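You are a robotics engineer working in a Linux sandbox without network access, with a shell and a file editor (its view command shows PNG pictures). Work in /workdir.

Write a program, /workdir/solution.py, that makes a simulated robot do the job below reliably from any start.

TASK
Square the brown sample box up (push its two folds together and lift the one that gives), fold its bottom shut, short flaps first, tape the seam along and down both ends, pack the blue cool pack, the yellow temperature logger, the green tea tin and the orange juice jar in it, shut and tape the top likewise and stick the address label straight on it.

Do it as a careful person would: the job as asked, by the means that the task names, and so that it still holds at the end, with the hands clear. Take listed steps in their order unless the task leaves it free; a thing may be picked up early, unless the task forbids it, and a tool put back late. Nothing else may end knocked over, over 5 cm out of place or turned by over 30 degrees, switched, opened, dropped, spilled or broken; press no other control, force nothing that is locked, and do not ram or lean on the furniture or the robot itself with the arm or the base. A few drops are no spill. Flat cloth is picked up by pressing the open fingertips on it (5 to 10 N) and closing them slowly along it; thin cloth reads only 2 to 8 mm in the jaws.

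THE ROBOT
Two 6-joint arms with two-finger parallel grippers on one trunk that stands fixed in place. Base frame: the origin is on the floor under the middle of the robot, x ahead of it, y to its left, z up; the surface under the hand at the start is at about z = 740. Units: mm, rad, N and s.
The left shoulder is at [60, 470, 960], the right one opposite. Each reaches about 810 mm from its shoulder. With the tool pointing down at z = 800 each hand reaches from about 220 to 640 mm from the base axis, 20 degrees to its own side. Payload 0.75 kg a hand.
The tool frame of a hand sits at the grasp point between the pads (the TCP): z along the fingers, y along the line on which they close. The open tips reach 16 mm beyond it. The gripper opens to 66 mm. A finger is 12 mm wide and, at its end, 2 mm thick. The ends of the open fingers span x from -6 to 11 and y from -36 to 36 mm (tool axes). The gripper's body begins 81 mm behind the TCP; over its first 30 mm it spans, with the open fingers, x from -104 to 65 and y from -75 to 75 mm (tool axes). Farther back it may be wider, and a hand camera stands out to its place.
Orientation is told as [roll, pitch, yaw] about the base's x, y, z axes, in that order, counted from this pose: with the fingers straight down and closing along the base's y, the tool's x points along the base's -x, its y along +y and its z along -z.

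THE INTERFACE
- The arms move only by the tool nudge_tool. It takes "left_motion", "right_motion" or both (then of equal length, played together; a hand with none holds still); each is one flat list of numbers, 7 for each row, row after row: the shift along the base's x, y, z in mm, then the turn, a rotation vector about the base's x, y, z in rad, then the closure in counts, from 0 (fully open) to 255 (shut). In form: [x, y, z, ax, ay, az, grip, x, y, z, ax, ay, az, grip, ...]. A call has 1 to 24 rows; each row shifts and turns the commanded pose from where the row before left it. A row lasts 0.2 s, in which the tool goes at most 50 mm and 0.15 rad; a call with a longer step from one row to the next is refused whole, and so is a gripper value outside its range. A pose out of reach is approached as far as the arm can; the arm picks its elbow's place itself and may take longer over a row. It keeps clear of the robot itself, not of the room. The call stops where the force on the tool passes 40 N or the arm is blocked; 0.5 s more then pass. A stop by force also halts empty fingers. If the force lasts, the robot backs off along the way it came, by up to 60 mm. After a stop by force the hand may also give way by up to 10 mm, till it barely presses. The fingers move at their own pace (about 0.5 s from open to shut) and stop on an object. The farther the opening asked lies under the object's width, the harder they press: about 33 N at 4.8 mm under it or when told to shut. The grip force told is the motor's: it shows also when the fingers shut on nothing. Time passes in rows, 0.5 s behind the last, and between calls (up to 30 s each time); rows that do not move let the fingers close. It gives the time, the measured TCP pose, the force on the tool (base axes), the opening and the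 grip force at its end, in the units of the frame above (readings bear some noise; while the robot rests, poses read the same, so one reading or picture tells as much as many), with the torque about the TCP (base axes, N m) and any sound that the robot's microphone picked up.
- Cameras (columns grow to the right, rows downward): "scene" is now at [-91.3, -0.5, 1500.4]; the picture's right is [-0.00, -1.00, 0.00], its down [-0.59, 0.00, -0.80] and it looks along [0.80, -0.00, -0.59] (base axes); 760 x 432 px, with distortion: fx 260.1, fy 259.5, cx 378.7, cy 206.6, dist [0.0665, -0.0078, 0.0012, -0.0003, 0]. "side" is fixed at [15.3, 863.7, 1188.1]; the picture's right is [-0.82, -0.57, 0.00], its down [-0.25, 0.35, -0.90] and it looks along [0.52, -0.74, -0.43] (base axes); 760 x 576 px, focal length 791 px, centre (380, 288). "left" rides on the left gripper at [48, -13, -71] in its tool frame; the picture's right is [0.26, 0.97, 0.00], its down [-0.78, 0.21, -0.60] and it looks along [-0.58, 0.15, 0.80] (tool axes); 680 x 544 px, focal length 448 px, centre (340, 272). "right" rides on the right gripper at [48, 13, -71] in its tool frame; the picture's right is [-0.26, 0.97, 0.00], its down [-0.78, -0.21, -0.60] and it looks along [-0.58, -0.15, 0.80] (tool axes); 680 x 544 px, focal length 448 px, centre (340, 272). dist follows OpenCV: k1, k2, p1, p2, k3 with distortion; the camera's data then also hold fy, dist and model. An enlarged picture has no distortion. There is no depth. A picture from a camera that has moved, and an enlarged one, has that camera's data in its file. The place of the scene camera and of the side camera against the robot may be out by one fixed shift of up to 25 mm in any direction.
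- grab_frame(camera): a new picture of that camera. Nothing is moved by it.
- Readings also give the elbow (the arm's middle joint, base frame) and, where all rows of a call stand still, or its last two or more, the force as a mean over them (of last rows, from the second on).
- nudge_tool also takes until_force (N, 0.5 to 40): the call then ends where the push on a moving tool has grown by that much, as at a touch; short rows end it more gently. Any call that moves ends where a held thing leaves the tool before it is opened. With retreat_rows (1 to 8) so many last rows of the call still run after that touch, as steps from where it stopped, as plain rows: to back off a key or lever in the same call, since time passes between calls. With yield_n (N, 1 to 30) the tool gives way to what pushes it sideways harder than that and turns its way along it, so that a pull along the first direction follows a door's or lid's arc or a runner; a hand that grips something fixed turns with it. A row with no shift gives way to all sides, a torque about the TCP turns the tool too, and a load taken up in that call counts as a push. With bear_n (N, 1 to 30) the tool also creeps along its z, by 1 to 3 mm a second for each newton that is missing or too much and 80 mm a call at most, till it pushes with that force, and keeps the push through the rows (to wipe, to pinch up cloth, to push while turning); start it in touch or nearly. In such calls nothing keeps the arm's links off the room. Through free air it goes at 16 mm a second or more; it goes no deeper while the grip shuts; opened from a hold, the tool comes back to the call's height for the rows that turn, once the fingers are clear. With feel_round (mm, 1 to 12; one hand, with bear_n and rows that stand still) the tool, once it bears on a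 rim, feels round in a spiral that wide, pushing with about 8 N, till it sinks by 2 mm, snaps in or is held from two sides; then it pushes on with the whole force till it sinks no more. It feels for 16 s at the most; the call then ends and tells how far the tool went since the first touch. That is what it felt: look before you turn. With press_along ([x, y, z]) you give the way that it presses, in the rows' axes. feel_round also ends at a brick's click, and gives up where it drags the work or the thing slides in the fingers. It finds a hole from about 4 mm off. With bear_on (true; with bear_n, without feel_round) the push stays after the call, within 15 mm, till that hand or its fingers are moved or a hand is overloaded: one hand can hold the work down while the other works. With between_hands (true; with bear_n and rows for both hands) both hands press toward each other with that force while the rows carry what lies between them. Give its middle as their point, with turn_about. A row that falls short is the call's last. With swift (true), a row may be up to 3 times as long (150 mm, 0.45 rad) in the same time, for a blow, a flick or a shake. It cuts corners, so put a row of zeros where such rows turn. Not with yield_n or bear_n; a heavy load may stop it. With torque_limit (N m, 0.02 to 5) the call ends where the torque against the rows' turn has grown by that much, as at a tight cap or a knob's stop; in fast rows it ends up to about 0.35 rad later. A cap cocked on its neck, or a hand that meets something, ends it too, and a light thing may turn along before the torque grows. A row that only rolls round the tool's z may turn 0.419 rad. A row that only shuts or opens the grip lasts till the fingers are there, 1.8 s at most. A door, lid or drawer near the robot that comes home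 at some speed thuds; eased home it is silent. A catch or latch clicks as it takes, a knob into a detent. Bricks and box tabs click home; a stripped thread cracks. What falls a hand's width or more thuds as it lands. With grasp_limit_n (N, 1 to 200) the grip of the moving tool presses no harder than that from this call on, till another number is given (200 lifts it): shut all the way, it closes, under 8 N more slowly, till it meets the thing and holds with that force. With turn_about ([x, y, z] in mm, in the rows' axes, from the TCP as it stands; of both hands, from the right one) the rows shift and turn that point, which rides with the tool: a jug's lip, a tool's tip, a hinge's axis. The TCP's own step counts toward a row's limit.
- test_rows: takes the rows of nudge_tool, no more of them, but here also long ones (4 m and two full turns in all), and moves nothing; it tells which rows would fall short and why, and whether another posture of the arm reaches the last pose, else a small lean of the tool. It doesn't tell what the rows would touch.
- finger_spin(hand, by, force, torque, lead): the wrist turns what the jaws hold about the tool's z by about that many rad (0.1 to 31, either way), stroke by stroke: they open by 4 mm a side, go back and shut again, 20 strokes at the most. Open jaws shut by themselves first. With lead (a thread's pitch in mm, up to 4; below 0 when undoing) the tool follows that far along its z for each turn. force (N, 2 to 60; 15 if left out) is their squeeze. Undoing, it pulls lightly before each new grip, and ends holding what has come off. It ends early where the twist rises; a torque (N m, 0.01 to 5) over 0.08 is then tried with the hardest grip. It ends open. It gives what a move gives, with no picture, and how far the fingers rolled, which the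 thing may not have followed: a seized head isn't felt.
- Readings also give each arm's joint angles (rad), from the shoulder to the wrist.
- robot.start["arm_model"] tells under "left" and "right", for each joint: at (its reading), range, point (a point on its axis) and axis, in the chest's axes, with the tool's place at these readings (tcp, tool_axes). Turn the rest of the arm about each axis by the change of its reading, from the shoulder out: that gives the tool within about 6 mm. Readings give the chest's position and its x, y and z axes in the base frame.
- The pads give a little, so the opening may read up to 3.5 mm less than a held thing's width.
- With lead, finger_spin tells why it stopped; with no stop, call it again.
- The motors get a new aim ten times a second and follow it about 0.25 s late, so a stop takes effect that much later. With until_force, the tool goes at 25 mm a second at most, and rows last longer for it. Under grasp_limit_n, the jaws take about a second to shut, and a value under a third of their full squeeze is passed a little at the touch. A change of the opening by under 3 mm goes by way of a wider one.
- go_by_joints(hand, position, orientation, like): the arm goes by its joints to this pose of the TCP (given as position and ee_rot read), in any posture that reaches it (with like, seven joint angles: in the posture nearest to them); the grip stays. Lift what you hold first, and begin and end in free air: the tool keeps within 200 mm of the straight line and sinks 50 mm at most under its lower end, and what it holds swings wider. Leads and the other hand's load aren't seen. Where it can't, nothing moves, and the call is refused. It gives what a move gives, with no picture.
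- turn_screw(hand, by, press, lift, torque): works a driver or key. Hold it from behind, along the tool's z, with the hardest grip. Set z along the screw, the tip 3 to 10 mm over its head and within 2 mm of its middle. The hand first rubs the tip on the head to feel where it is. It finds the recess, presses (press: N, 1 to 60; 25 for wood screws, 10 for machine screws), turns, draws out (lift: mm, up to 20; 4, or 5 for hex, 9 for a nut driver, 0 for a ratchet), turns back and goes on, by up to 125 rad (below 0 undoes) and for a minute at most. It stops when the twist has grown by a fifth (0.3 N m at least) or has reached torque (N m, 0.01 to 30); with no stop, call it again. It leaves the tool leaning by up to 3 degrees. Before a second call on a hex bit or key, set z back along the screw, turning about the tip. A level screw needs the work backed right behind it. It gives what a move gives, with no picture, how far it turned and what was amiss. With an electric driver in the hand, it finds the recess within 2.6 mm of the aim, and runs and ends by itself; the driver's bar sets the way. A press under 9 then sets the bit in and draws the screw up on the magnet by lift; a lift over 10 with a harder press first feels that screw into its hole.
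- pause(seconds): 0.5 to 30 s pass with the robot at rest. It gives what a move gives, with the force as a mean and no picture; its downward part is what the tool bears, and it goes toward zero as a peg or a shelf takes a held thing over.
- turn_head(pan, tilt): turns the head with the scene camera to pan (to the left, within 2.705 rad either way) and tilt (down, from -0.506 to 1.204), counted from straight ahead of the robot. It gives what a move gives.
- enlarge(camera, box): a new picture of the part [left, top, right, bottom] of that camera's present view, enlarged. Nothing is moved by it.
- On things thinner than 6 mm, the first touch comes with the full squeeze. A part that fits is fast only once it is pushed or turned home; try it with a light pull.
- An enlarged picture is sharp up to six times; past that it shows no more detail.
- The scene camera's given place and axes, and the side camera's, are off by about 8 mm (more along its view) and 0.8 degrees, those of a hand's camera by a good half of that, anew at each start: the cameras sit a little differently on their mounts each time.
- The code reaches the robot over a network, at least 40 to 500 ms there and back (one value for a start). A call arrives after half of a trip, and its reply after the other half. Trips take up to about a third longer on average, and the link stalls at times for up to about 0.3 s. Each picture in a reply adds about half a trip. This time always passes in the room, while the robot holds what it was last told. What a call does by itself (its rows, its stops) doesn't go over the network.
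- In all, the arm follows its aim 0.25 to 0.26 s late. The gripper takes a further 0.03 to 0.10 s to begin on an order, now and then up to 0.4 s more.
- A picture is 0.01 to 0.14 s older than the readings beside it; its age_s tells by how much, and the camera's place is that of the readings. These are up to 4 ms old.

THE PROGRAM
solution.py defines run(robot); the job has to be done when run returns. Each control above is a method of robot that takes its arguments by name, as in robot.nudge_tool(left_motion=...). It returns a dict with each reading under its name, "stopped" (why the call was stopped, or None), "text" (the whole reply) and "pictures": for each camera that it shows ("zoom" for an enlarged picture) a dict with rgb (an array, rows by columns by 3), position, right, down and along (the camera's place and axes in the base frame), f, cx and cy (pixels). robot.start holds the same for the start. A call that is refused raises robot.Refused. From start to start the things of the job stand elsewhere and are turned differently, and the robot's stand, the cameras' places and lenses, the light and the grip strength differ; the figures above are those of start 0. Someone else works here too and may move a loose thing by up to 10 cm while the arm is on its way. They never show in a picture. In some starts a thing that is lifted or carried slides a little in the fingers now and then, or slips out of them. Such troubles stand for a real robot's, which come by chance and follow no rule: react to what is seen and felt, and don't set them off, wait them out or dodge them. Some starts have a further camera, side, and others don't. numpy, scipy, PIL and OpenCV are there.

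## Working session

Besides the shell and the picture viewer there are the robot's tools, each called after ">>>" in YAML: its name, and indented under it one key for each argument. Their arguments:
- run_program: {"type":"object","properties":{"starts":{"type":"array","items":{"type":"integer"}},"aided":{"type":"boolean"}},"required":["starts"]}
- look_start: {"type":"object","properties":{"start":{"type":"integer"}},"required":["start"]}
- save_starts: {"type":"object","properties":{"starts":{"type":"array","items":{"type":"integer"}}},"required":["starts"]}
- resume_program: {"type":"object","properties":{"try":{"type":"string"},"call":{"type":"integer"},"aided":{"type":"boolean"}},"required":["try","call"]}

Start 0 reads:
time_s: 0.0
left_position: [342.9, 347.0, 1036.7]
left_ee_rot: [0.005, 0.007, 0.0]
left_contact_force: [0.1, -0.7, 0.2]
left_wrist_torque: [-0.02, 0.03, 0.0]
left_grip_width: 66.1
left_finger_force: 0.1
left_joint angles: [0.412, -0.157, 0.0, 1.826, -0.002, 1.484, 0.41]
left_elbow: [71.0, 464.4, 1268.2]
right_position: [351.8, -37.6, 967.0]
right_ee_rot: [-0.014, 0.007, 0.002]
right_contact_force: [0.2, 0.2, -0.3]
right_wrist_torque: [0.0, 0.03, 0.0]
right_grip_width: 65.9
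right_finger_force: 0.1
right_joint angles: [0.977, 0.63, 0.0, 0.942, 0.0, 1.585, 0.976]
right_elbow: [186.1, -282.9, 1167.6]
chest position: [0.0, -0.1, 959.8]
chest axes: [[1.0, 0.0, 0.0], [0.0, 1.0, 0.0], [0.0, 0.0, 1.0]]
head pan, tilt: [-0.003, 0.637]
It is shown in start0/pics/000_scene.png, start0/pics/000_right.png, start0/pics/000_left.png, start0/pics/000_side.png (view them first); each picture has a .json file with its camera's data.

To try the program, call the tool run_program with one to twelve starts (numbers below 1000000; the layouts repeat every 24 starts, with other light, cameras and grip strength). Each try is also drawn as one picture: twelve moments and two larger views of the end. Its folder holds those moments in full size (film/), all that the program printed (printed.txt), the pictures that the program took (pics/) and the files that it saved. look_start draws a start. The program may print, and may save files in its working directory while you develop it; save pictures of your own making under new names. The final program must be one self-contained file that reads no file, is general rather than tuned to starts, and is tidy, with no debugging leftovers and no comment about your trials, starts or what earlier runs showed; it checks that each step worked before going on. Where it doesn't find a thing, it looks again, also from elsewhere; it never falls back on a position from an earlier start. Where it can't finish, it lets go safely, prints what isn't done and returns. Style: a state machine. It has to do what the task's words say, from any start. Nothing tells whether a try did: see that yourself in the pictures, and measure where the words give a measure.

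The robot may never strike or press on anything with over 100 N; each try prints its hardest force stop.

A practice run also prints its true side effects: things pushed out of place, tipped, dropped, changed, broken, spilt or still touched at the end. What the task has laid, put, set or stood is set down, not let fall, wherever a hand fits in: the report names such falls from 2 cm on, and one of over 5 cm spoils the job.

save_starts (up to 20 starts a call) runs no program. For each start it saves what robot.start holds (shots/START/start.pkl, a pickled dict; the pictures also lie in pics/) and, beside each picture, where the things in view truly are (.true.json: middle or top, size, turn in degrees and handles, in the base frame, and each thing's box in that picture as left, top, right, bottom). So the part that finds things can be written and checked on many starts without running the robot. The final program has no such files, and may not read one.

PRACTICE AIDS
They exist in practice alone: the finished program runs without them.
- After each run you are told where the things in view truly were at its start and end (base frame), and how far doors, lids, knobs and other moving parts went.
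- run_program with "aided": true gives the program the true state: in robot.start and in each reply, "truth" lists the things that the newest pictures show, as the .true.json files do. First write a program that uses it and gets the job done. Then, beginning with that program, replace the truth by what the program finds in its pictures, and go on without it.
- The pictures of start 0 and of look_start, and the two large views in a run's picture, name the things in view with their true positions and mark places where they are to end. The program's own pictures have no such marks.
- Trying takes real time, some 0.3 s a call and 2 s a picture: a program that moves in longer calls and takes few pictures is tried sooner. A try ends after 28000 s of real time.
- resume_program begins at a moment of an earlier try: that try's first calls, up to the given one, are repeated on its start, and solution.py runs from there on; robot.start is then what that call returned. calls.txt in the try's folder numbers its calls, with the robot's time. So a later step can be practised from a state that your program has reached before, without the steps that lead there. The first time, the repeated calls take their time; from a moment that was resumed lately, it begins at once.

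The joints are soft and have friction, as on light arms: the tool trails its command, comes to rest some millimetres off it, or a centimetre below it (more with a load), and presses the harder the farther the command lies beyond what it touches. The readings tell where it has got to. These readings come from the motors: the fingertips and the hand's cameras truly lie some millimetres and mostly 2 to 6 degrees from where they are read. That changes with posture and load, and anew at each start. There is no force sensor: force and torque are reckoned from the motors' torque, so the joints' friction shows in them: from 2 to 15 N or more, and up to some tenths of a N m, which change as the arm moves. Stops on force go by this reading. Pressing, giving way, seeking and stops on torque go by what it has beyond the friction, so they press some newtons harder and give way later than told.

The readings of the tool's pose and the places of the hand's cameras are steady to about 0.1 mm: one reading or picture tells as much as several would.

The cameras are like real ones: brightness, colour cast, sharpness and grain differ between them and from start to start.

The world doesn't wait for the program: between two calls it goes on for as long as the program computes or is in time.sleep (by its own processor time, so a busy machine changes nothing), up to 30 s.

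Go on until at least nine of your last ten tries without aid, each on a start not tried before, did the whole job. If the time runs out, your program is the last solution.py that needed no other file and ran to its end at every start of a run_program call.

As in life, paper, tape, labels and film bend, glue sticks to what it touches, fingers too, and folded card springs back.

```bash
cd /workdir; ls -laR . | head -50; cat start0/pics/*.json; nproc; free -g; python3 -V
```

```text
.:
total 16
drwxr-xr-x  4 agent agent 4096 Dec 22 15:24 .
drwxr-xr-x 22 root  root  4096 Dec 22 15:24 ..
drwxr-xr-x  2 agent agent 4096 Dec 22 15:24 pics
drwxr-xr-x  3 agent agent 4096 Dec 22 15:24 start0

./pics:
total 8
drwxr-xr-x 2 agent agent 4096 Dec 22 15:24 .
drwxr-xr-x 4 agent agent 4096 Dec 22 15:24 ..

./start0:
total 12
drwxr-xr-x 3 agent agent 4096 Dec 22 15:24 .
drwxr-xr-x 4 agent agent 4096 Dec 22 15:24 ..
drwxr-xr-x 2 agent agent 4096 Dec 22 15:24 pics

./start0/pics:
total 1804
drwxr-xr-x 2 agent agent   4096 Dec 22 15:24 .
drwxr-xr-x 3 agent agent   4096 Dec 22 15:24 ..
-rw-r--r-- 1 agent agent    194 Jan  1  1970 000_left.json
-rw-r--r-- 1 agent agent 430244 Jan  1  1970 000_left.png
-rw-r--r-- 1 agent agent    196 Jan  1  1970 000_right.json
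-rw-r--r-- 1 agent agent 394958 Jan  1  1970 000_right.png
-rw-r--r-- 1 agent agent    271 Jan  1  1970 000_scene.json
-rw-r--r-- 1 agent agent 402175 Jan  1  1970 000_scene.png
-rw-r--r-- 1 agent agent    196 Jan  1  1970 000_side.json
-rw-r--r-- 1 agent agent 581976 Jan  1  1970 000_side.png
{"position": [296.2, 333.8, 1107.6], "right": [-0.2559, 0.9667, 0.0065], "down": [0.7807, 0.2028, 0.5911], "along": [0.57, 0.1563, -0.8066], "f": 448.1, "cx": 340.0, "cy": 272.0, "age_s": 0.048}{"position": [303.5, -23.6, 1038.8], "right": [0.2537, 0.9672, -0.0151], "down": [0.781, -0.1956, 0.5931], "along": [0.5707, -0.1623, -0.805], "f": 448.1, "cx": 340.0, "cy": 272.0, "age_s": 0.032}{"position": [-91.3, -0.5, 1500.4], "right": [-0.004, -1.0, 0.0], "down": [-0.5947, 0.0024, -0.8039], "along": [0.8039, -0.0032, -0.5947], "f": 260.1, "cx": 378.7, "cy": 206.6, "fy": 259.5, "dist": [0.0665, -0.0078, 0.0012, -0.0003, 0], "model": "radial", "age_s": 0.033}{"position": [15.3, 863.7, 1188.1], "right": [-0.8193, -0.5734, 0.0], "down": [-0.2454, 0.3505, -0.9038], "along": [0.5183, -0.7405, -0.4279], "f": 791.3, "cx": 380.0, "cy": 288.0, "age_s": 0.019}2
               total        used        free      shared  buff/cache   available
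Mem:               3           0           3           0           0           3
Swap:              0           0           0
Python 3.13.15
```

View /workdir/start0/pics/000_scene.png

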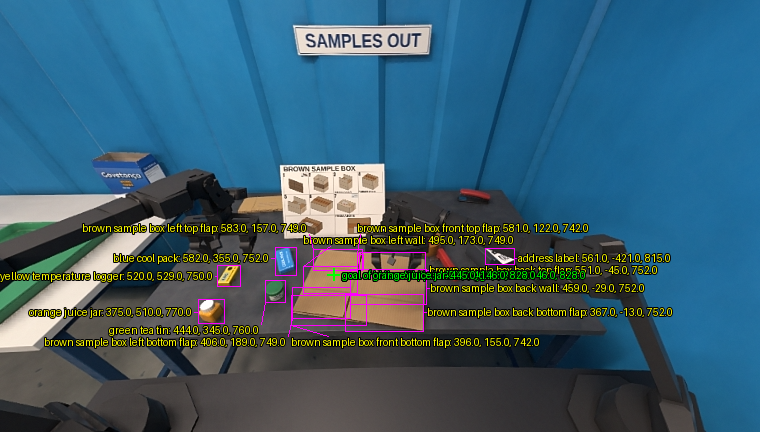

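View /workdir/start0/pics/000_side.png

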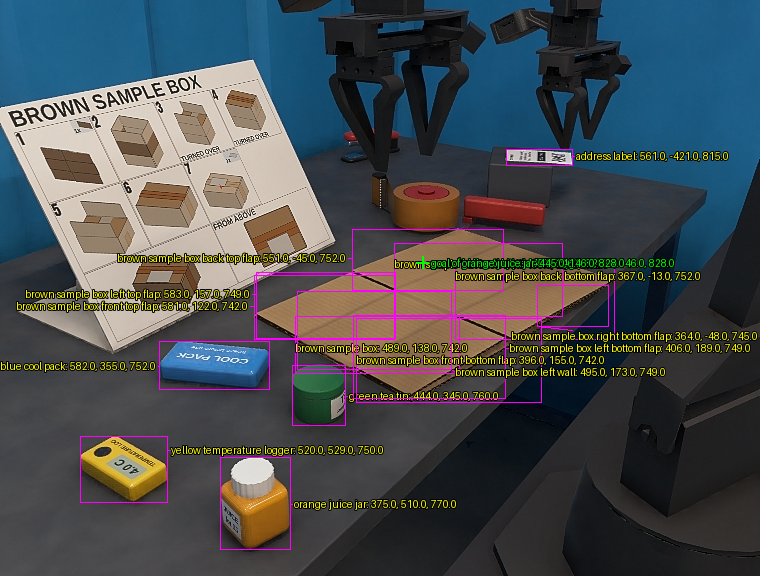

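View /workdir/start0/pics/000_left.png

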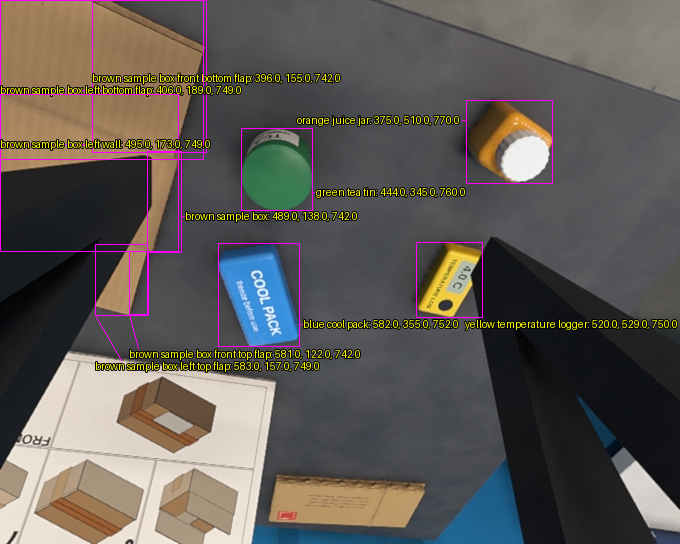

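View /workdir/start0/pics/000_right.png

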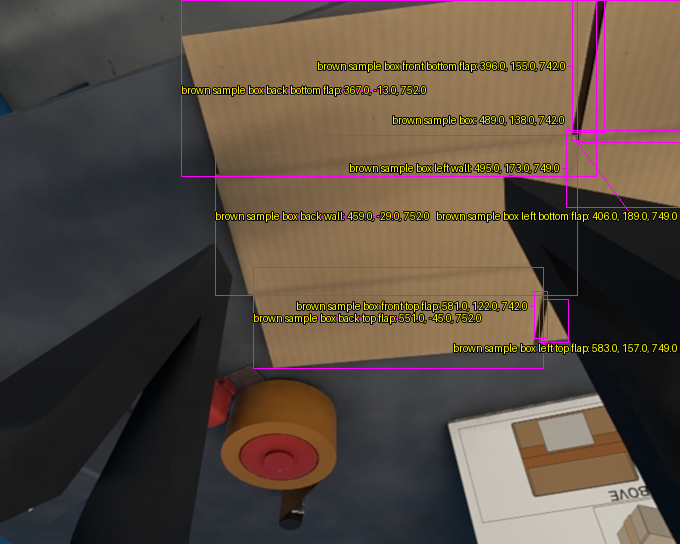

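>>> save_starts:
  starts: [0,1,2,3,4,5,6,7,8,9,10,11,12,13,14,15,16,17,18,19]

```text
shots/0: start.pkl, pics/000_scene.true.json, pics/000_right.true.json, pics/000_left.true.json, pics/000_side.true.json
shots/1: start.pkl, pics/000_scene.true.json, pics/000_right.true.json, pics/000_left.true.json, pics/000_side.true.json
shots/2: start.pkl, pics/000_scene.true.json, pics/000_right.true.json, pics/000_left.true.json, pics/000_side.true.json
shots/3: start.pkl, pics/000_scene.true.json, pics/000_right.true.json, pics/000_left.true.json, pics/000_side.true.json
shots/4: start.pkl, pics/000_scene.true.json, pics/000_right.true.json, pics/000_left.true.json, pics/000_side.true.json
shots/5: start.pkl, pics/000_scene.true.json, pics/000_right.true.json, pics/000_left.true.json, pics/000_side.true.json
shots/6: start.pkl, pics/000_scene.true.json, pics/000_right.true.json, pics/000_left.true.json, pics/000_side.true.json
shots/7: start.pkl, pics/000_scene.true.json, pics/000_right.true.json, pics/000_left.true.json, pics/000_side.true.json
shots/8: start.pkl, pics/000_scene.true.json, pics/000_right.true.json, pics/000_left.true.json, pics/000_side.true.json
shots/9: start.pkl, pics/000_scene.true.json, pics/000_right.true.json, pics/000_left.true.json, pics/000_side.true.json
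shots/10: start.pkl, pics/000_scene.true.json, pics/000_right.true.json, pics/000_left.true.json, pics/000_side.true.json
shots/11: start.pkl, pics/000_scene.true.json, pics/000_right.true.json, pics/000_left.true.json, pics/000_side.true.json
shots/12: start.pkl, pics/000_scene.true.json, pics/000_right.true.json, pics/000_left.true.json, pics/000_side.true.json
shots/13: start.pkl, pics/000_scene.true.json, pics/000_right.true.json, pics/000_left.true.json, pics/000_side.true.json
shots/14: start.pkl, pics/000_scene.true.json, pics/000_right.true.json, pics/000_left.true.json, pics/000_side.true.json
shots/15: start.pkl, pics/000_scene.true.json, pics/000_right.true.json, pics/000_left.true.json, pics/000_side.true.json
shots/16: start.pkl, pics/000_scene.true.json, pics/000_right.true.json, pics/000_left.true.json, pics/000_side.true.json
shots/17: start.pkl, pics/000_scene.true.json, pics/000_right.true.json, pics/000_left.true.json, pics/000_side.true.json
shots/18: start.pkl, pics/000_scene.true.json, pics/000_right.true.json, pics/000_left.true.json, pics/000_side.true.json
shots/19: start.pkl, pics/000_scene.true.json, pics/000_right.true.json, pics/000_left.true.json, pics/000_side.true.json
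```

>>> save_starts:
  starts: [20,21,22,23]

```text
shots/20: start.pkl, pics/000_scene.true.json, pics/000_right.true.json, pics/000_left.true.json, pics/000_side.true.json
shots/21: start.pkl, pics/000_scene.true.json, pics/000_right.true.json, pics/000_left.true.json, pics/000_side.true.json
shots/22: start.pkl, pics/000_scene.true.json, pics/000_right.true.json, pics/000_left.true.json, pics/000_side.true.json
shots/23: start.pkl, pics/000_scene.true.json, pics/000_right.true.json, pics/000_left.true.json, pics/000_side.true.json
```

```bash
cd /workdir; ls shots/0/pics; python3 - <<'E'
import json,pickle
d=json.load(open('shots/0/pics/000_side.true.json'))
print(type(d))
for t in (d if isinstance(d,list) else d.items()): print(t)
s=pickle.load(open('shots/0/start.pkl','rb'))
for k,v in s.items():
    if k!='pictures': print(k,':',v)
    else:
        for c,p in v.items(): print(c,{a:(b if a!='rgb' else b.shape) for a,b in p.items()})
E
pip list 2>/dev/null
```

```text
000_left.json
000_left.png
000_left.true.json
000_right.json
000_right.png
000_right.true.json
000_scene.json
000_scene.png
000_scene.true.json
000_side.json
000_side.png
000_side.true.json
<class 'dict'>
('time_s', 0.0)
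('things', [{'name': 'brown sample box', 'centre': [489.0, 138.0, 742.0], 'size': [240.0, 101.0, 4.0], 'yaw': -100.0, 'tilt': 0, 'foot_top_z': [740.0, 743.0], 'box': [295, 316, 459, 373]}, {'name': 'blue cool pack', 'centre': [582.0, 355.0, 752.0], 'size': [110.0, 54.0, 24.0], 'yaw': 25.0, 'tilt': 0, 'foot_top_z': [740.0, 764.0], 'box': [159, 341, 269, 389]}, {'name': 'brown sample box inside', 'top': [445.0, 146.0, 828.0], 'size': [228.0, 158.0], 'yaw': -100.0}, {'name': 'yellow temperature logger', 'centre': [520.0, 529.0, 750.0], 'size': [75.0, 40.0, 20.0], 'yaw': -2.0, 'tilt': 0, 'foot_top_z': [740.0, 760.0], 'box': [80, 436, 167, 502]}, {'name': 'green tea tin', 'centre': [444.0, 345.0, 760.0], 'size': [54.0, 54.0, 40.0], 'yaw': -58.0, 'tilt': 0, 'foot_top_z': [740.0, 780.0], 'box': [292, 365, 345, 425]}, {'name': 'orange juice jar', 'centre': [375.0, 510.0, 770.0], 'size': [44.0, 44.0, 61.0], 'yaw': 165.0, 'tilt': 0, 'foot_top_z': [740.0, 801.0], 'box': [220, 457, 290, 549]}, {'name': 'address label', 'centre': [561.0, -421.0, 815.0], 'size': [76.0, 114.0, 0.0], 'yaw': -66.0, 'tilt': 0, 'foot_top_z': [814.0, 816.0], 'box': [506, 149, 572, 165]}, {'name': 'brown sample box back bottom flap', 'centre': [367.0, -13.0, 752.0], 'handles': [[326.0, -45.0, 752.0]], 'moves': 'turns', 'axis': [-0.17, -0.98, 0.0], 'pivot': [409.0, -20.0, 752.0], 'now': 0.0, 'shut_open': [90.0, 0.0], 'box': [455, 262, 614, 339]}, {'name': 'brown sample box right bottom flap', 'centre': [364.0, -48.0, 745.0], 'handles': [[335.0, -15.0, 744.0]], 'moves': 'turns', 'axis': [0.17, 0.98, -0.03], 'pivot': [407.0, -55.0, 745.0], 'now': -0.0, 'shut_open': [90.0, 0.0], 'box': [537, 285, 608, 326]}, {'name': 'brown sample box back wall', 'centre': [459.0, -29.0, 752.0], 'moves': 'turns', 'axis': [-0.98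, 0.17, 0.0], 'pivot': [438.0, -147.0, 750.0], 'now': 178.0, 'shut_open': [90.0, 0.0], 'box': [394, 243, 562, 316]}, {'name': 'brown sample box back top flap', 'centre': [551.0, -45.0, 752.0], 'handles': [[586.0, -51.0, 752.0]], 'moves': 'turns', 'axis': [0.17, 0.98, 0.0], 'pivot': [509.0, -38.0, 752.0], 'now': 0.0, 'shut_open': [90.0, 0.0], 'box': [352, 229, 503, 290]}, {'name': 'brown sample box front bottom flap', 'centre': [396.0, 155.0, 742.0], 'handles': [[369.0, 199.0, 742.0]], 'moves': 'turns', 'axis': [0.17, 0.98, 0.0], 'pivot': [439.0, 147.0, 742.0], 'now': 0.0, 'shut_open': [90.0, 0.0], 'box': [356, 318, 541, 402]}, {'name': 'brown sample box left bottom flap', 'centre': [406.0, 189.0, 749.0], 'handles': [[367.0, 168.0, 750.0]], 'moves': 'turns', 'axis': [-0.17, -0.98, 0.03], 'pivot': [449.0, 181.0, 749.0], 'now': 0.0, 'shut_open': [90.0, 0.0], 'box': [353, 315, 505, 398]}, {'name': 'brown sample box left wall', 'centre': [495.0, 173.0, 749.0], 'moves': 'turns', 'axis': [-0.98, 0.17, 0.0], 'pivot': [480.0, 89.0, 750.0], 'now': 2.0, 'shut_open': [90.0, 0.0], 'box': [297, 291, 451, 369]}, {'name': 'brown sample box front top flap', 'centre': [581.0, 122.0, 742.0], 'handles': [[615.0, 116.0, 742.0]], 'moves': 'turns', 'axis': [-0.17, -0.98, 0.0], 'pivot': [538.0, 130.0, 742.0], 'now': 0.0, 'shut_open': [90.0, 0.0], 'box': [254, 275, 394, 339]}, {'name': 'brown sample box left top flap', 'centre': [583.0, 157.0, 749.0], 'handles': [[617.0, 151.0, 749.0]], 'moves': 'turns', 'axis': [0.17, 0.98, -0.03], 'pivot': [541.0, 165.0, 749.0], 'now': 0.0, 'shut_open': [90.0, 0.0], 'box': [256, 272, 395, 338]}])
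stopped : None
text : time_s: 0.0
left_position: [342.9, 347.0, 1036.7]
left_ee_rot: [0.005, 0.007, 0.0]
left_contact_force: [0.1, -0.7, 0.2]
left_wrist_torque: [-0.02, 0.03, 0.0]
left_grip_width: 66.1
left_finger_force: 0.1
left_joint angles: [0.412, -0.157, 0.0, 1.826, -0.002, 1.484, 0.41]
left_elbow: [71.0, 464.4, 1268.2]
right_position: [351.8, -37.6, 967.0]
right_ee_rot: [-0.014, 0.007, 0.002]
right_contact_force: [0.2, 0.2, -0.3]
right_wrist_torque: [0.0, 0.03, 0.0]
right_grip_width: 65.9
right_finger_force: 0.1
right_joint angles: [0.977, 0.63, 0.0, 0.942, 0.0, 1.585, 0.976]
right_elbow: [186.1, -282.9, 1167.6]
chest position: [0.0, -0.1, 959.8]
chest axes: [[1.0, 0.0, 0.0], [0.0, 1.0, 0.0], [0.0, 0.0, 1.0]]
head pan, tilt: [-0.003, 0.637]
time_s : 0.0
left_position : [342.9, 347.0, 1036.7]
left_ee_rot : [0.005, 0.007, 0.0]
left_contact_force : [0.1, -0.7, 0.2]
left_wrist_torque : [-0.02, 0.03, 0.0]
left_grip_width : 66.1
left_finger_force : 0.1
left_joint angles : [0.412, -0.157, 0.0, 1.826, -0.002, 1.484, 0.41]
left_elbow : [71.0, 464.4, 1268.2]
right_position : [351.8, -37.6, 967.0]
right_ee_rot : [-0.014, 0.007, 0.002]
right_contact_force : [0.2, 0.2, -0.3]
right_wrist_torque : [0.0, 0.03, 0.0]
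right_grip_width : 65.9
right_finger_force : 0.1
right_joint angles : [0.977, 0.63, 0.0, 0.942, 0.0, 1.585, 0.976]
right_elbow : [186.1, -282.9, 1167.6]
chest position : [0.0, -0.1, 959.8]
chest axes : [[1.0, 0.0, 0.0], [0.0, 1.0, 0.0], [0.0, 0.0, 1.0]]
head pan, tilt : [-0.003, 0.637]
scene {'position': array([-9.1300e+01, -5.0000e-01,  1.5004e+03]), 'right': array([-0.004, -1.   ,  0.   ]), 'down': array([-0.5947,  0.0024, -0.8039]), 'along': array([ 0.8039, -0.0032, -0.5947]), 'f': 260.1, 'cx': 378.7, 'cy': 206.6, 'fy': 259.5, 'dist': array([ 0.0665, -0.0078,  0.0012, -0.0003,  0.    ]), 'model': 'radial', 'age_s': 0.033, 'rgb': (432, 760, 3)}
right {'position': array([ 303.5,  -23.6, 1038.8]), 'right': array([ 0.2537,  0.9672, -0.0151]), 'down': array([ 0.781 , -0.1956,  0.5931]), 'along': array([ 0.5707, -0.1623, -0.805 ]), 'f': 448.1, 'cx': 340.0, 'cy': 272.0, 'age_s': 0.032, 'rgb': (544, 680, 3)}
left {'position': array([ 296.2,  333.8, 1107.6]), 'right': array([-0.2559,  0.9667,  0.0065]), 'down': array([0.7807, 0.2028, 0.5911]), 'along': array([ 0.57  ,  0.1563, -0.8066]), 'f': 448.1, 'cx': 340.0, 'cy': 272.0, 'age_s': 0.048, 'rgb': (544, 680, 3)}
side {'position': array([  15.3,  863.7, 1188.1]), 'right': array([-0.8193, -0.5734,  0.    ]), 'down': array([-0.2454,  0.3505, -0.9038]), 'along': array([ 0.5183, -0.7405, -0.4279]), 'f': 791.3, 'cx': 380.0, 'cy': 288.0, 'age_s': 0.019, 'rgb': (576, 760, 3)}
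arm_model : {'left': {'at': [0.41103, -0.15708, 0.0, 1.82561, -0.00087, 1.48283, 0.40963], 'range': [[-3.05433, 3.05433], [-1.81514, 1.22173], [0.0, 0.0], [0.03491, 3.10669], [-3.05433, 3.05433], [-1.8326, 2.19911], [-3.05433, 3.05433]], 'point': [[60.0, 470.0, -48.0], [60.0, 470.0, 0.0], [60.0, 470.0, 0.0], [70.9, 465.2, 305.6], [253.4, 385.7, 286.1], [344.6, 346.0, 276.4], [343.7, 346.4, 171.6]], 'axis': [[0.0, 0.0, -1.0], [0.3996, 0.9167, 0.0], [0.0, 0.0, 0.0], [0.3996, 0.9167, 0.0], [-0.9123, 0.3977, 0.0975], [0.3996, 0.9167, 0.001], [0.0085, -0.0048, 1.0]], 'slides': [False, False, False, False, False, False, False], 'tcp': [343.0, 346.9, 76.6], 'tool_axes': [[-1.0, 0.0008, 0.0077], [0.0008, 1.0, 0.0047], [-0.0077, 0.0048, -1.0]]}, 'right': {'at': [0.97791, 0.62971, 0.0, 0.94265, -0.00035, 1.58476, 0.97512], 'range': [[-3.05433, 3.05433], [-1.81514, 1.22173], [0.0, 0.0], [0.03491, 3.10669], [-3.05433, 3.05433], [-1.8326, 2.19911], [-3.05433, 3.05433]], 'point': [[60.0, -470.0, -48.1], [60.0, -470.0, 0.0], [60.0, -470.0, 0.0], [185.6, -283.6, 207.4], [297.4, -117.7, 207.1], [353.2, -34.8, 206.9], [352.4, -36.1, 102.2]], 'axis': [[0.0, 0.0, 1.0], [-0.8293, 0.5588, 0.0], [0.0, 0.0, 0.0], [-0.8293, 0.5588, 0.0], [0.5588, 0.8293, -0.0015], [-0.8293, 0.5588, -0.0004], [-0.0083, -0.0131, -0.9999]], 'slides': [False, False, False, False, False, False, False], 'tcp': [351.7, -37.4, 7.2], 'tool_axes': [[-1.0, -0.0019, 0.0075], [-0.002, 0.9999, -0.0131], [-0.0075, -0.0131, -0.9999]]}}
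```

```bash
cd /workdir; python3 - <<'E'
import json,pickle,glob
for i in range(24):
    T={}
    for f in glob.glob(f'shots/{i}/pics/*.true.json'):
        for t in json.load(open(f))['things']: T[t['name']]=t
    print('---',i, [f.split('_')[-1][:-10] for f in glob.glob(f'shots/{i}/pics/*.true.json')])
    for n,t in T.items():
        if 'flap' in n or 'wall' in n: continue
        print('  ',n,t.get('centre',t.get('top')),t['size'],t['yaw'])
    print('  ',[(n[17:],t['now'],t['centre']) for n,t in T.items() if 'wall' in n])
E
python3 -c "import numpy,scipy,cv2,PIL;print(numpy.__version__,scipy.__version__,cv2.__version__)"; python3 -c "import mujoco"; python3 -c "import matplotlib"
```

```text
--- 0 ['side', 'scene', 'right', 'left']
   brown sample box [489.0, 138.0, 742.0] [240.0, 101.0, 4.0] -100.0
   blue cool pack [582.0, 355.0, 752.0] [110.0, 54.0, 24.0] 25.0
   brown sample box inside [445.0, 146.0, 828.0] [228.0, 158.0] -100.0
   yellow temperature logger [520.0, 529.0, 750.0] [75.0, 40.0, 20.0] -2.0
   green tea tin [444.0, 345.0, 760.0] [54.0, 54.0, 40.0] -58.0
   orange juice jar [375.0, 510.0, 770.0] [44.0, 44.0, 61.0] 165.0
   address label [561.0, -421.0, 815.0] [76.0, 114.0, 0.0] -66.0
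   [('back wall', 178.0, [459.0, -29.0, 752.0]), ('left wall', 2.0, [495.0, 173.0, 749.0])]
--- 1 ['side', 'scene', 'right', 'left']
   brown sample box [295.0, 137.0, 742.0] [240.0, 101.0, 4.0] -67.0
   blue cool pack [476.0, 340.0, 752.0] [110.0, 54.0, 24.0] -173.0
   brown sample box inside [254.0, 120.0, 828.0] [228.0, 158.0] -67.0
   yellow temperature logger [332.0, 525.0, 750.0] [75.0, 40.0, 20.0] -150.0
   green tea tin [317.0, 358.0, 760.0] [54.0, 54.0, 40.0] -131.0
   orange juice jar [442.0, 497.0, 770.0] [44.0, 44.0, 61.0] 161.0
   address label [440.0, -403.0, 815.0] [76.0, 114.0, 0.0] -92.0
   red tape gun [440.0, -209.0, 769.0] [307.0, 125.0, 58.0] 8.0
   [('back wall', 178.0, [360.0, -20.0, 752.0]), ('left wall', 2.0, [281.0, 169.0, 749.0])]
--- 2 ['side', 'scene', 'right', 'left']
   brown sample box [485.0, 24.0, 742.0] [240.0, 101.0, 4.0] -94.0
   blue cool pack [388.0, 288.0, 752.0] [110.0, 54.0, 24.0] 22.0
   brown sample box inside [441.0, 28.0, 828.0] [228.0, 158.0] -94.0
   yellow temperature logger [515.0, 210.0, 750.0] [75.0, 40.0, 20.0] -64.0
   green tea tin [422.0, 435.0, 760.0] [54.0, 54.0, 40.0] -111.0
   orange juice jar [593.0, 337.0, 770.0] [44.0, 44.0, 61.0] -30.0
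   address label [394.0, -546.0, 815.0] [76.0, 114.0, 0.0] -81.0
   [('left wall', 2.0, [488.0, 59.0, 749.0]), ('back wall', 178.0, [472.0, -145.0, 752.0])]
--- 3 ['side', 'scene', 'right', 'left']
   brown sample box [415.0, 170.0, 742.0] [240.0, 101.0, 4.0] -90.0
   blue cool pack [585.0, 454.0, 752.0] [110.0, 54.0, 24.0] 176.0
   brown sample box inside [370.0, 170.0, 828.0] [228.0, 158.0] -90.0
   yellow temperature logger [416.0, 466.0, 750.0] [75.0, 40.0, 20.0] -163.0
   green tea tin [301.0, 328.0, 760.0] [54.0, 54.0, 40.0] 100.0
   orange juice jar [407.0, 358.0, 770.0] [44.0, 44.0, 61.0] 14.0
   address label [410.0, -390.0, 815.0] [76.0, 114.0, 0.0] -90.0
   red tape gun [424.0, -233.0, 769.0] [307.0, 125.0, 58.0] 5.0
   [('back wall', 178.0, [415.0, 0.0, 752.0]), ('left wall', 2.0, [415.0, 205.0, 749.0])]
--- 4 ['side', 'scene', 'right', 'left']
   brown sample box [485.0, 94.0, 742.0] [240.0, 101.0, 4.0] -96.0
   blue cool pack [628.0, 291.0, 752.0] [110.0, 54.0, 24.0] 127.0
   brown sample box inside [441.0, 98.0, 828.0] [228.0, 158.0] -96.0
   yellow temperature logger [437.0, 331.0, 750.0] [75.0, 40.0, 20.0] -32.0
   green tea tin [387.0, 452.0, 760.0] [54.0, 54.0, 40.0] 54.0
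   orange juice jar [355.0, 304.0, 770.0] [44.0, 44.0, 61.0] 97.0
   address label [562.0, -473.0, 815.0] [76.0, 114.0, 0.0] -97.0
   red tape gun [449.0, -302.0, 769.0] [307.0, 125.0, 58.0] 10.0
   [('back wall', 178.0, [469.0, -75.0, 752.0]), ('left wall', 2.0, [489.0, 129.0, 749.0])]
--- 5 ['side', 'scene', 'right', 'left']
   brown sample box [456.0, 127.0, 742.0] [240.0, 101.0, 4.0] -107.0
   blue cool pack [643.0, 384.0, 752.0] [110.0, 54.0, 24.0] 6.0
   brown sample box inside [413.0, 140.0, 828.0] [228.0, 158.0] -107.0
   yellow temperature logger [482.0, 451.0, 750.0] [75.0, 40.0, 20.0] -67.0
   green tea tin [386.0, 446.0, 760.0] [54.0, 54.0, 40.0] 140.0
   orange juice jar [402.0, 351.0, 770.0] [44.0, 44.0, 61.0] -39.0
   address label [485.0, -493.0, 815.0] [76.0, 114.0, 0.0] -71.0
   red tape gun [543.0, -284.0, 769.0] [307.0, 125.0, 58.0] -6.0
   [('back wall', 178.0, [407.0, -36.0, 752.0]), ('left wall', 2.0, [466.0, 161.0, 749.0])]
--- 6 ['side', 'scene', 'right', 'left']
   brown sample box [459.0, 48.0, 742.0] [240.0, 101.0, 4.0] -82.0
   blue cool pack [454.0, 355.0, 752.0] [110.0, 54.0, 24.0] -19.0
   brown sample box inside [415.0, 41.0, 828.0] [228.0, 158.0] -82.0
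   yellow temperature logger [681.0, 257.0, 750.0] [75.0, 40.0, 20.0] -97.0
   green tea tin [332.0, 302.0, 760.0] [54.0, 54.0, 40.0] 48.0
   orange juice jar [561.0, 248.0, 770.0] [44.0, 44.0, 61.0] 8.0
   address label [420.0, -567.0, 815.0] [76.0, 114.0, 0.0] -94.0
   red tape gun [526.0, -359.0, 769.0] [307.0, 125.0, 58.0] 15.0
   [('back wall', 178.0, [484.0, -120.0, 752.0]), ('left wall', 2.0, [454.0, 83.0, 749.0])]
--- 7 ['side', 'scene', 'right', 'left']
   brown sample box [414.0, 61.0, 742.0] [240.0, 101.0, 4.0] -83.0
   blue cool pack [502.0, 464.0, 752.0] [110.0, 54.0, 24.0] -8.0
   brown sample box inside [369.0, 55.0, 828.0] [228.0, 158.0] -83.0
   yellow temperature logger [430.0, 342.0, 750.0] [75.0, 40.0, 20.0] 27.0
   green tea tin [346.0, 442.0, 760.0] [54.0, 54.0, 40.0] 80.0
   orange juice jar [470.0, 251.0, 770.0] [44.0, 44.0, 61.0] -173.0
   address label [384.0, -498.0, 815.0] [76.0, 114.0, 0.0] -83.0
   red tape gun [407.0, -305.0, 769.0] [307.0, 125.0, 58.0] 2.0
   [('back wall', 178.0, [435.0, -108.0, 752.0]), ('left wall', 2.0, [409.0, 95.0, 749.0])]
--- 8 ['side', 'scene', 'right', 'left']
   brown sample box [490.0, 112.0, 742.0] [240.0, 101.0, 4.0] -87.0
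   blue cool pack [638.0, 383.0, 752.0] [110.0, 54.0, 24.0] 141.0
   brown sample box inside [446.0, 110.0, 828.0] [228.0, 158.0] -87.0
   yellow temperature logger [373.0, 544.0, 750.0] [75.0, 40.0, 20.0] -116.0
   green tea tin [300.0, 356.0, 760.0] [54.0, 54.0, 40.0] 54.0
   orange juice jar [521.0, 368.0, 770.0] [44.0, 44.0, 61.0] 168.0
   address label [407.0, -496.0, 815.0] [76.0, 114.0, 0.0] -55.0
   [('back wall', 178.0, [499.0, -57.0, 752.0]), ('left wall', 2.0, [488.0, 147.0, 749.0])]
--- 9 ['side', 'scene', 'right', 'left']
   brown sample box [380.0, 17.0, 742.0] [240.0, 101.0, 4.0] -94.0
   blue cool pack [487.0, 307.0, 752.0] [110.0, 54.0, 24.0] 177.0
   brown sample box inside [336.0, 20.0, 828.0] [228.0, 158.0] -94.0
   yellow temperature logger [428.0, 439.0, 750.0] [75.0, 40.0, 20.0] 36.0
   green tea tin [298.0, 250.0, 760.0] [54.0, 54.0, 40.0] 47.0
   orange juice jar [451.0, 192.0, 770.0] [44.0, 44.0, 61.0] 19.0
   address label [454.0, -576.0, 815.0] [76.0, 114.0, 0.0] -57.0
   [('left wall', 2.0, [383.0, 52.0, 749.0]), ('back wall', 178.0, [368.0, -153.0, 752.0])]
--- 10 ['side', 'scene', 'right', 'left']
   brown sample box [400.0, 33.0, 742.0] [240.0, 101.0, 4.0] -76.0
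   blue cool pack [594.0, 260.0, 752.0] [110.0, 54.0, 24.0] 79.0
   brown sample box inside [356.0, 23.0, 828.0] [228.0, 158.0] -76.0
   yellow temperature logger [446.0, 345.0, 750.0] [75.0, 40.0, 20.0] 122.0
   green tea tin [291.0, 262.0, 760.0] [54.0, 54.0, 40.0] -93.0
   orange juice jar [383.0, 221.0, 770.0] [44.0, 44.0, 61.0] 175.0
   address label [436.0, -540.0, 815.0] [76.0, 114.0, 0.0] -90.0
   red tape gun [485.0, -348.0, 769.0] [307.0, 125.0, 58.0] -6.0
   [('back wall', 178.0, [440.0, -132.0, 752.0]), ('left wall', 2.0, [391.0, 68.0, 749.0])]
--- 11 ['side', 'scene', 'right', 'left']
   brown sample box [515.0, 170.0, 742.0] [240.0, 101.0, 4.0] -90.0
   blue cool pack [514.0, 537.0, 752.0] [110.0, 54.0, 24.0] 71.0
   brown sample box inside [470.0, 170.0, 828.0] [228.0, 158.0] -90.0
   yellow temperature logger [685.0, 375.0, 750.0] [75.0, 40.0, 20.0] 176.0
   green tea tin [347.0, 464.0, 760.0] [54.0, 54.0, 40.0] 50.0
   orange juice jar [407.0, 548.0, 770.0] [44.0, 44.0, 61.0] 35.0
   address label [510.0, -390.0, 815.0] [76.0, 114.0, 0.0] -90.0
   [('back wall', 178.0, [515.0, 0.0, 752.0]), ('left wall', 2.0, [515.0, 205.0, 749.0])]
--- 12 ['side', 'scene', 'right', 'left']
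   brown sample box [407.0, 57.0, 742.0] [240.0, 101.0, 4.0] -85.0
   blue cool pack [559.0, 400.0, 752.0] [110.0, 54.0, 24.0] 108.0
   brown sample box inside [363.0, 53.0, 828.0] [228.0, 158.0] -85.0
   yellow temperature logger [384.0, 381.0, 750.0] [75.0, 40.0, 20.0] 86.0
   green tea tin [322.0, 268.0, 760.0] [54.0, 54.0, 40.0] 70.0
   orange juice jar [424.0, 273.0, 770.0] [44.0, 44.0, 61.0] -56.0
   address label [489.0, -531.0, 815.0] [76.0, 114.0, 0.0] -97.0
   [('back wall', 178.0, [422.0, -112.0, 752.0]), ('left wall', 2.0, [404.0, 92.0, 749.0])]
--- 13 ['side', 'scene', 'right', 'left']
   brown sample box [404.0, 99.0, 742.0] [240.0, 101.0, 4.0] -83.0
   blue cool pack [604.0, 320.0, 752.0] [110.0, 54.0, 24.0] 36.0
   brown sample box inside [360.0, 94.0, 828.0] [228.0, 158.0] -83.0
   yellow temperature logger [480.0, 380.0, 750.0] [75.0, 40.0, 20.0] 111.0
   green tea tin [401.0, 324.0, 760.0] [54.0, 54.0, 40.0] 171.0
   orange juice jar [445.0, 502.0, 770.0] [44.0, 44.0, 61.0] 46.0
   address label [490.0, -492.0, 815.0] [76.0, 114.0, 0.0] -58.0
   red tape gun [580.0, -279.0, 769.0] [307.0, 125.0, 58.0] 2.0
   [('back wall', 178.0, [424.0, -69.0, 752.0]), ('left wall', 2.0, [400.0, 134.0, 749.0])]
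--- 14 ['side', 'scene', 'right', 'left']
   brown sample box [350.0, 217.0, 742.0] [240.0, 101.0, 4.0] -58.0
   blue cool pack [540.0, 480.0, 752.0] [110.0, 54.0, 24.0] 76.0
   brown sample box inside [312.0, 194.0, 828.0] [228.0, 158.0] -58.0
   yellow temperature logger [440.0, 443.0, 750.0] [75.0, 40.0, 20.0] 107.0
   green tea tin [314.0, 599.0, 760.0] [54.0, 54.0, 40.0] -9.0
   orange juice jar [339.0, 448.0, 770.0] [44.0, 44.0, 61.0] 114.0
   address label [345.0, -342.0, 815.0] [76.0, 114.0, 0.0] -118.0
   red tape gun [476.0, -155.0, 769.0] [307.0, 125.0, 58.0] 8.0
   [('back wall', 178.0, [439.0, 72.0, 752.0]), ('left wall', 2.0, [332.0, 247.0, 749.0])]
--- 15 ['side', 'scene', 'right', 'left']
   brown sample box [433.0, 133.0, 742.0] [240.0, 101.0, 4.0] -79.0
   blue cool pack [486.0, 399.0, 752.0] [110.0, 54.0, 24.0] -65.0
   brown sample box inside [389.0, 124.0, 828.0] [228.0, 158.0] -79.0
   yellow temperature logger [694.0, 358.0, 750.0] [75.0, 40.0, 20.0] -162.0
   green tea tin [391.0, 453.0, 760.0] [54.0, 54.0, 40.0] 7.0
   orange juice jar [503.0, 520.0, 770.0] [44.0, 44.0, 61.0] -28.0
   address label [397.0, -409.0, 815.0] [76.0, 114.0, 0.0] -114.0
   red tape gun [547.0, -199.0, 769.0] [307.0, 125.0, 58.0] -5.0
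   [('left wall', 2.0, [426.0, 168.0, 749.0]), ('back wall', 178.0, [467.0, -33.0, 752.0])]
--- 16 ['side', 'scene', 'right', 'left']
   brown sample box [395.0, 181.0, 742.0] [240.0, 101.0, 4.0] -91.0
   blue cool pack [480.0, 355.0, 752.0] [110.0, 54.0, 24.0] 9.0
   brown sample box inside [351.0, 181.0, 828.0] [228.0, 158.0] -91.0
   yellow temperature logger [657.0, 423.0, 750.0] [75.0, 40.0, 20.0] 55.0
   green tea tin [463.0, 456.0, 760.0] [54.0, 54.0, 40.0] -178.0
   orange juice jar [363.0, 521.0, 770.0] [44.0, 44.0, 61.0] -33.0
   address label [554.0, -466.0, 815.0] [76.0, 114.0, 0.0] -73.0
   red tape gun [494.0, -243.0, 769.0] [307.0, 125.0, 58.0] 19.0
   [('back wall', 178.0, [394.0, 11.0, 752.0]), ('left wall', 2.0, [396.0, 216.0, 749.0])]
--- 17 ['side', 'scene', 'right', 'left']
   brown sample box [451.0, 75.0, 742.0] [240.0, 101.0, 4.0] -96.0
   blue cool pack [580.0, 315.0, 752.0] [110.0, 54.0, 24.0] 75.0
   brown sample box inside [407.0, 79.0, 828.0] [228.0, 158.0] -96.0
   yellow temperature logger [391.0, 275.0, 750.0] [75.0, 40.0, 20.0] -92.0
   green tea tin [413.0, 361.0, 760.0] [54.0, 54.0, 40.0] -170.0
   orange juice jar [476.0, 282.0, 770.0] [44.0, 44.0, 61.0] -148.0
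   address label [499.0, -524.0, 815.0] [76.0, 114.0, 0.0] -94.0
   red tape gun [431.0, -296.0, 769.0] [307.0, 125.0, 58.0] 10.0
   [('back wall', 178.0, [435.0, -94.0, 752.0]), ('left wall', 2.0, [454.0, 110.0, 749.0])]
--- 18 ['side', 'scene', 'right', 'left']
   blue cool pack [463.0, 279.0, 752.0] [110.0, 54.0, 24.0] 38.0
   brown sample box inside [323.0, 45.0, 828.0] [228.0, 158.0] -59.0
   yellow temperature logger [319.0, 331.0, 750.0] [75.0, 40.0, 20.0] 52.0
   green tea tin [432.0, 402.0, 760.0] [54.0, 54.0, 40.0] -108.0
   orange juice jar [596.0, 369.0, 770.0] [44.0, 44.0, 61.0] 11.0
   address label [366.0, -494.0, 815.0] [76.0, 114.0, 0.0] -111.0
   red tape gun [469.0, -336.0, 769.0] [307.0, 125.0, 58.0] -1.0
   [('back wall', 178.0, [450.0, -77.0, 752.0]), ('left wall', 2.0, [343.0, 99.0, 749.0])]
--- 19 ['side', 'scene', 'right', 'left']
   brown sample box [486.0, 202.0, 742.0] [240.0, 101.0, 4.0] -93.0
   blue cool pack [469.0, 426.0, 752.0] [110.0, 54.0, 24.0] 12.0
   brown sample box inside [441.0, 204.0, 828.0] [228.0, 158.0] -93.0
   yellow temperature logger [431.0, 553.0, 750.0] [75.0, 40.0, 20.0] -42.0
   green tea tin [322.0, 418.0, 760.0] [54.0, 54.0, 40.0] -174.0
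   orange juice jar [327.0, 545.0, 770.0] [44.0, 44.0, 61.0] 144.0
   address label [373.0, -418.0, 815.0] [76.0, 114.0, 0.0] -63.0
   red tape gun [411.0, -199.0, 769.0] [307.0, 125.0, 58.0] -8.0
   [('back wall', 178.0, [477.0, 32.0, 752.0]), ('left wall', 2.0, [488.0, 237.0, 749.0])]
--- 20 ['side', 'scene', 'right', 'left']
   brown sample box [415.0, 20.0, 742.0] [240.0, 101.0, 4.0] -90.0
   blue cool pack [495.0, 310.0, 752.0] [110.0, 54.0, 24.0] -104.0
   brown sample box inside [370.0, 20.0, 828.0] [228.0, 158.0] -90.0
   yellow temperature logger [399.0, 330.0, 750.0] [75.0, 40.0, 20.0] -90.0
   green tea tin [407.0, 213.0, 760.0] [54.0, 54.0, 40.0] 166.0
   orange juice jar [250.0, 317.0, 770.0] [44.0, 44.0, 61.0] -123.0
   address label [410.0, -540.0, 815.0] [76.0, 114.0, 0.0] -90.0
   [('left wall', 2.0, [415.0, 55.0, 749.0]), ('back wall', 178.0, [415.0, -150.0, 752.0])]
--- 21 ['side', 'scene', 'right', 'left']
   brown sample box [470.0, 47.0, 742.0] [240.0, 101.0, 4.0] -114.0
   blue cool pack [642.0, 286.0, 752.0] [110.0, 54.0, 24.0] -85.0
   brown sample box inside [430.0, 65.0, 828.0] [228.0, 158.0] -114.0
   yellow temperature logger [323.0, 392.0, 750.0] [75.0, 40.0, 20.0] 102.0
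   green tea tin [502.0, 277.0, 760.0] [54.0, 54.0, 40.0] -164.0
   orange juice jar [401.0, 258.0, 770.0] [44.0, 44.0, 61.0] -20.0
   address label [519.0, -567.0, 815.0] [76.0, 114.0, 0.0] -83.0
   [('back wall', 178.0, [402.0, -109.0, 752.0]), ('left wall', 2.0, [485.0, 79.0, 749.0])]
--- 22 ['side', 'scene', 'right', 'left']
   brown sample box [351.0, 118.0, 742.0] [240.0, 101.0, 4.0] -76.0
   blue cool pack [614.0, 90.0, 752.0] [110.0, 54.0, 24.0] -85.0
   brown sample box inside [308.0, 107.0, 828.0] [228.0, 158.0] -76.0
   yellow temperature logger [424.0, 436.0, 750.0] [75.0, 40.0, 20.0] 12.0
   green tea tin [374.0, 322.0, 760.0] [54.0, 54.0, 40.0] -105.0
   orange juice jar [296.0, 336.0, 770.0] [44.0, 44.0, 61.0] 8.0
   address label [454.0, -512.0, 815.0] [76.0, 114.0, 0.0] -70.0
   label feeder [479.0, -503.0, 777.0] [120.0, 118.0, 75.0] -70.0
   red tape gun [472.0, -248.0, 769.0] [307.0, 125.0, 58.0] 21.0
   [('left wall', 2.0, [343.0, 152.0, 749.0])]
--- 23 ['side', 'scene', 'right', 'left']
   brown sample box [385.0, 104.0, 742.0] [240.0, 101.0, 4.0] -70.0
   blue cool pack [559.0, 427.0, 752.0] [110.0, 54.0, 24.0] 155.0
   brown sample box inside [343.0, 89.0, 828.0] [228.0, 158.0] -70.0
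   yellow temperature logger [646.0, 229.0, 750.0] [75.0, 40.0, 20.0] 32.0
   green tea tin [308.0, 325.0, 760.0] [54.0, 54.0, 40.0] -1.0
   orange juice jar [316.0, 433.0, 770.0] [44.0, 44.0, 61.0] 53.0
   address label [448.0, -493.0, 815.0] [76.0, 114.0, 0.0] -92.0
   red tape gun [442.0, -296.0, 769.0] [307.0, 125.0, 58.0] -1.0
   [('back wall', 178.0, [442.0, -56.0, 752.0]), ('left wall', 2.0, [373.0, 137.0, 749.0])]
2.3.5 1.16.1 4.12.0Traceback (most recent call last):
  File "<string>", line 1, in <module>
    import matplotlib
ModuleNotFoundError: No module named 'matplotlib'
```

```bash
cd /workdir; mkdir -p v; python3 - <<'E'
from PIL import Image
for k in range(2):
    W=Image.new('RGB',(1600,1500))
    for j in range(12):
        i=k*12+j
        im=Image.open(f'shots/{i}/pics/000_scene.png').crop((150,130,620,370)).resize((533,272*1),Image.LANCZOS)
        W.paste(im,((j%3)*533,(j//3)*275))
    W.crop((0,0,1600,1100)).save(f'v/all{k}.png')
E
```

```text
(no output)
```

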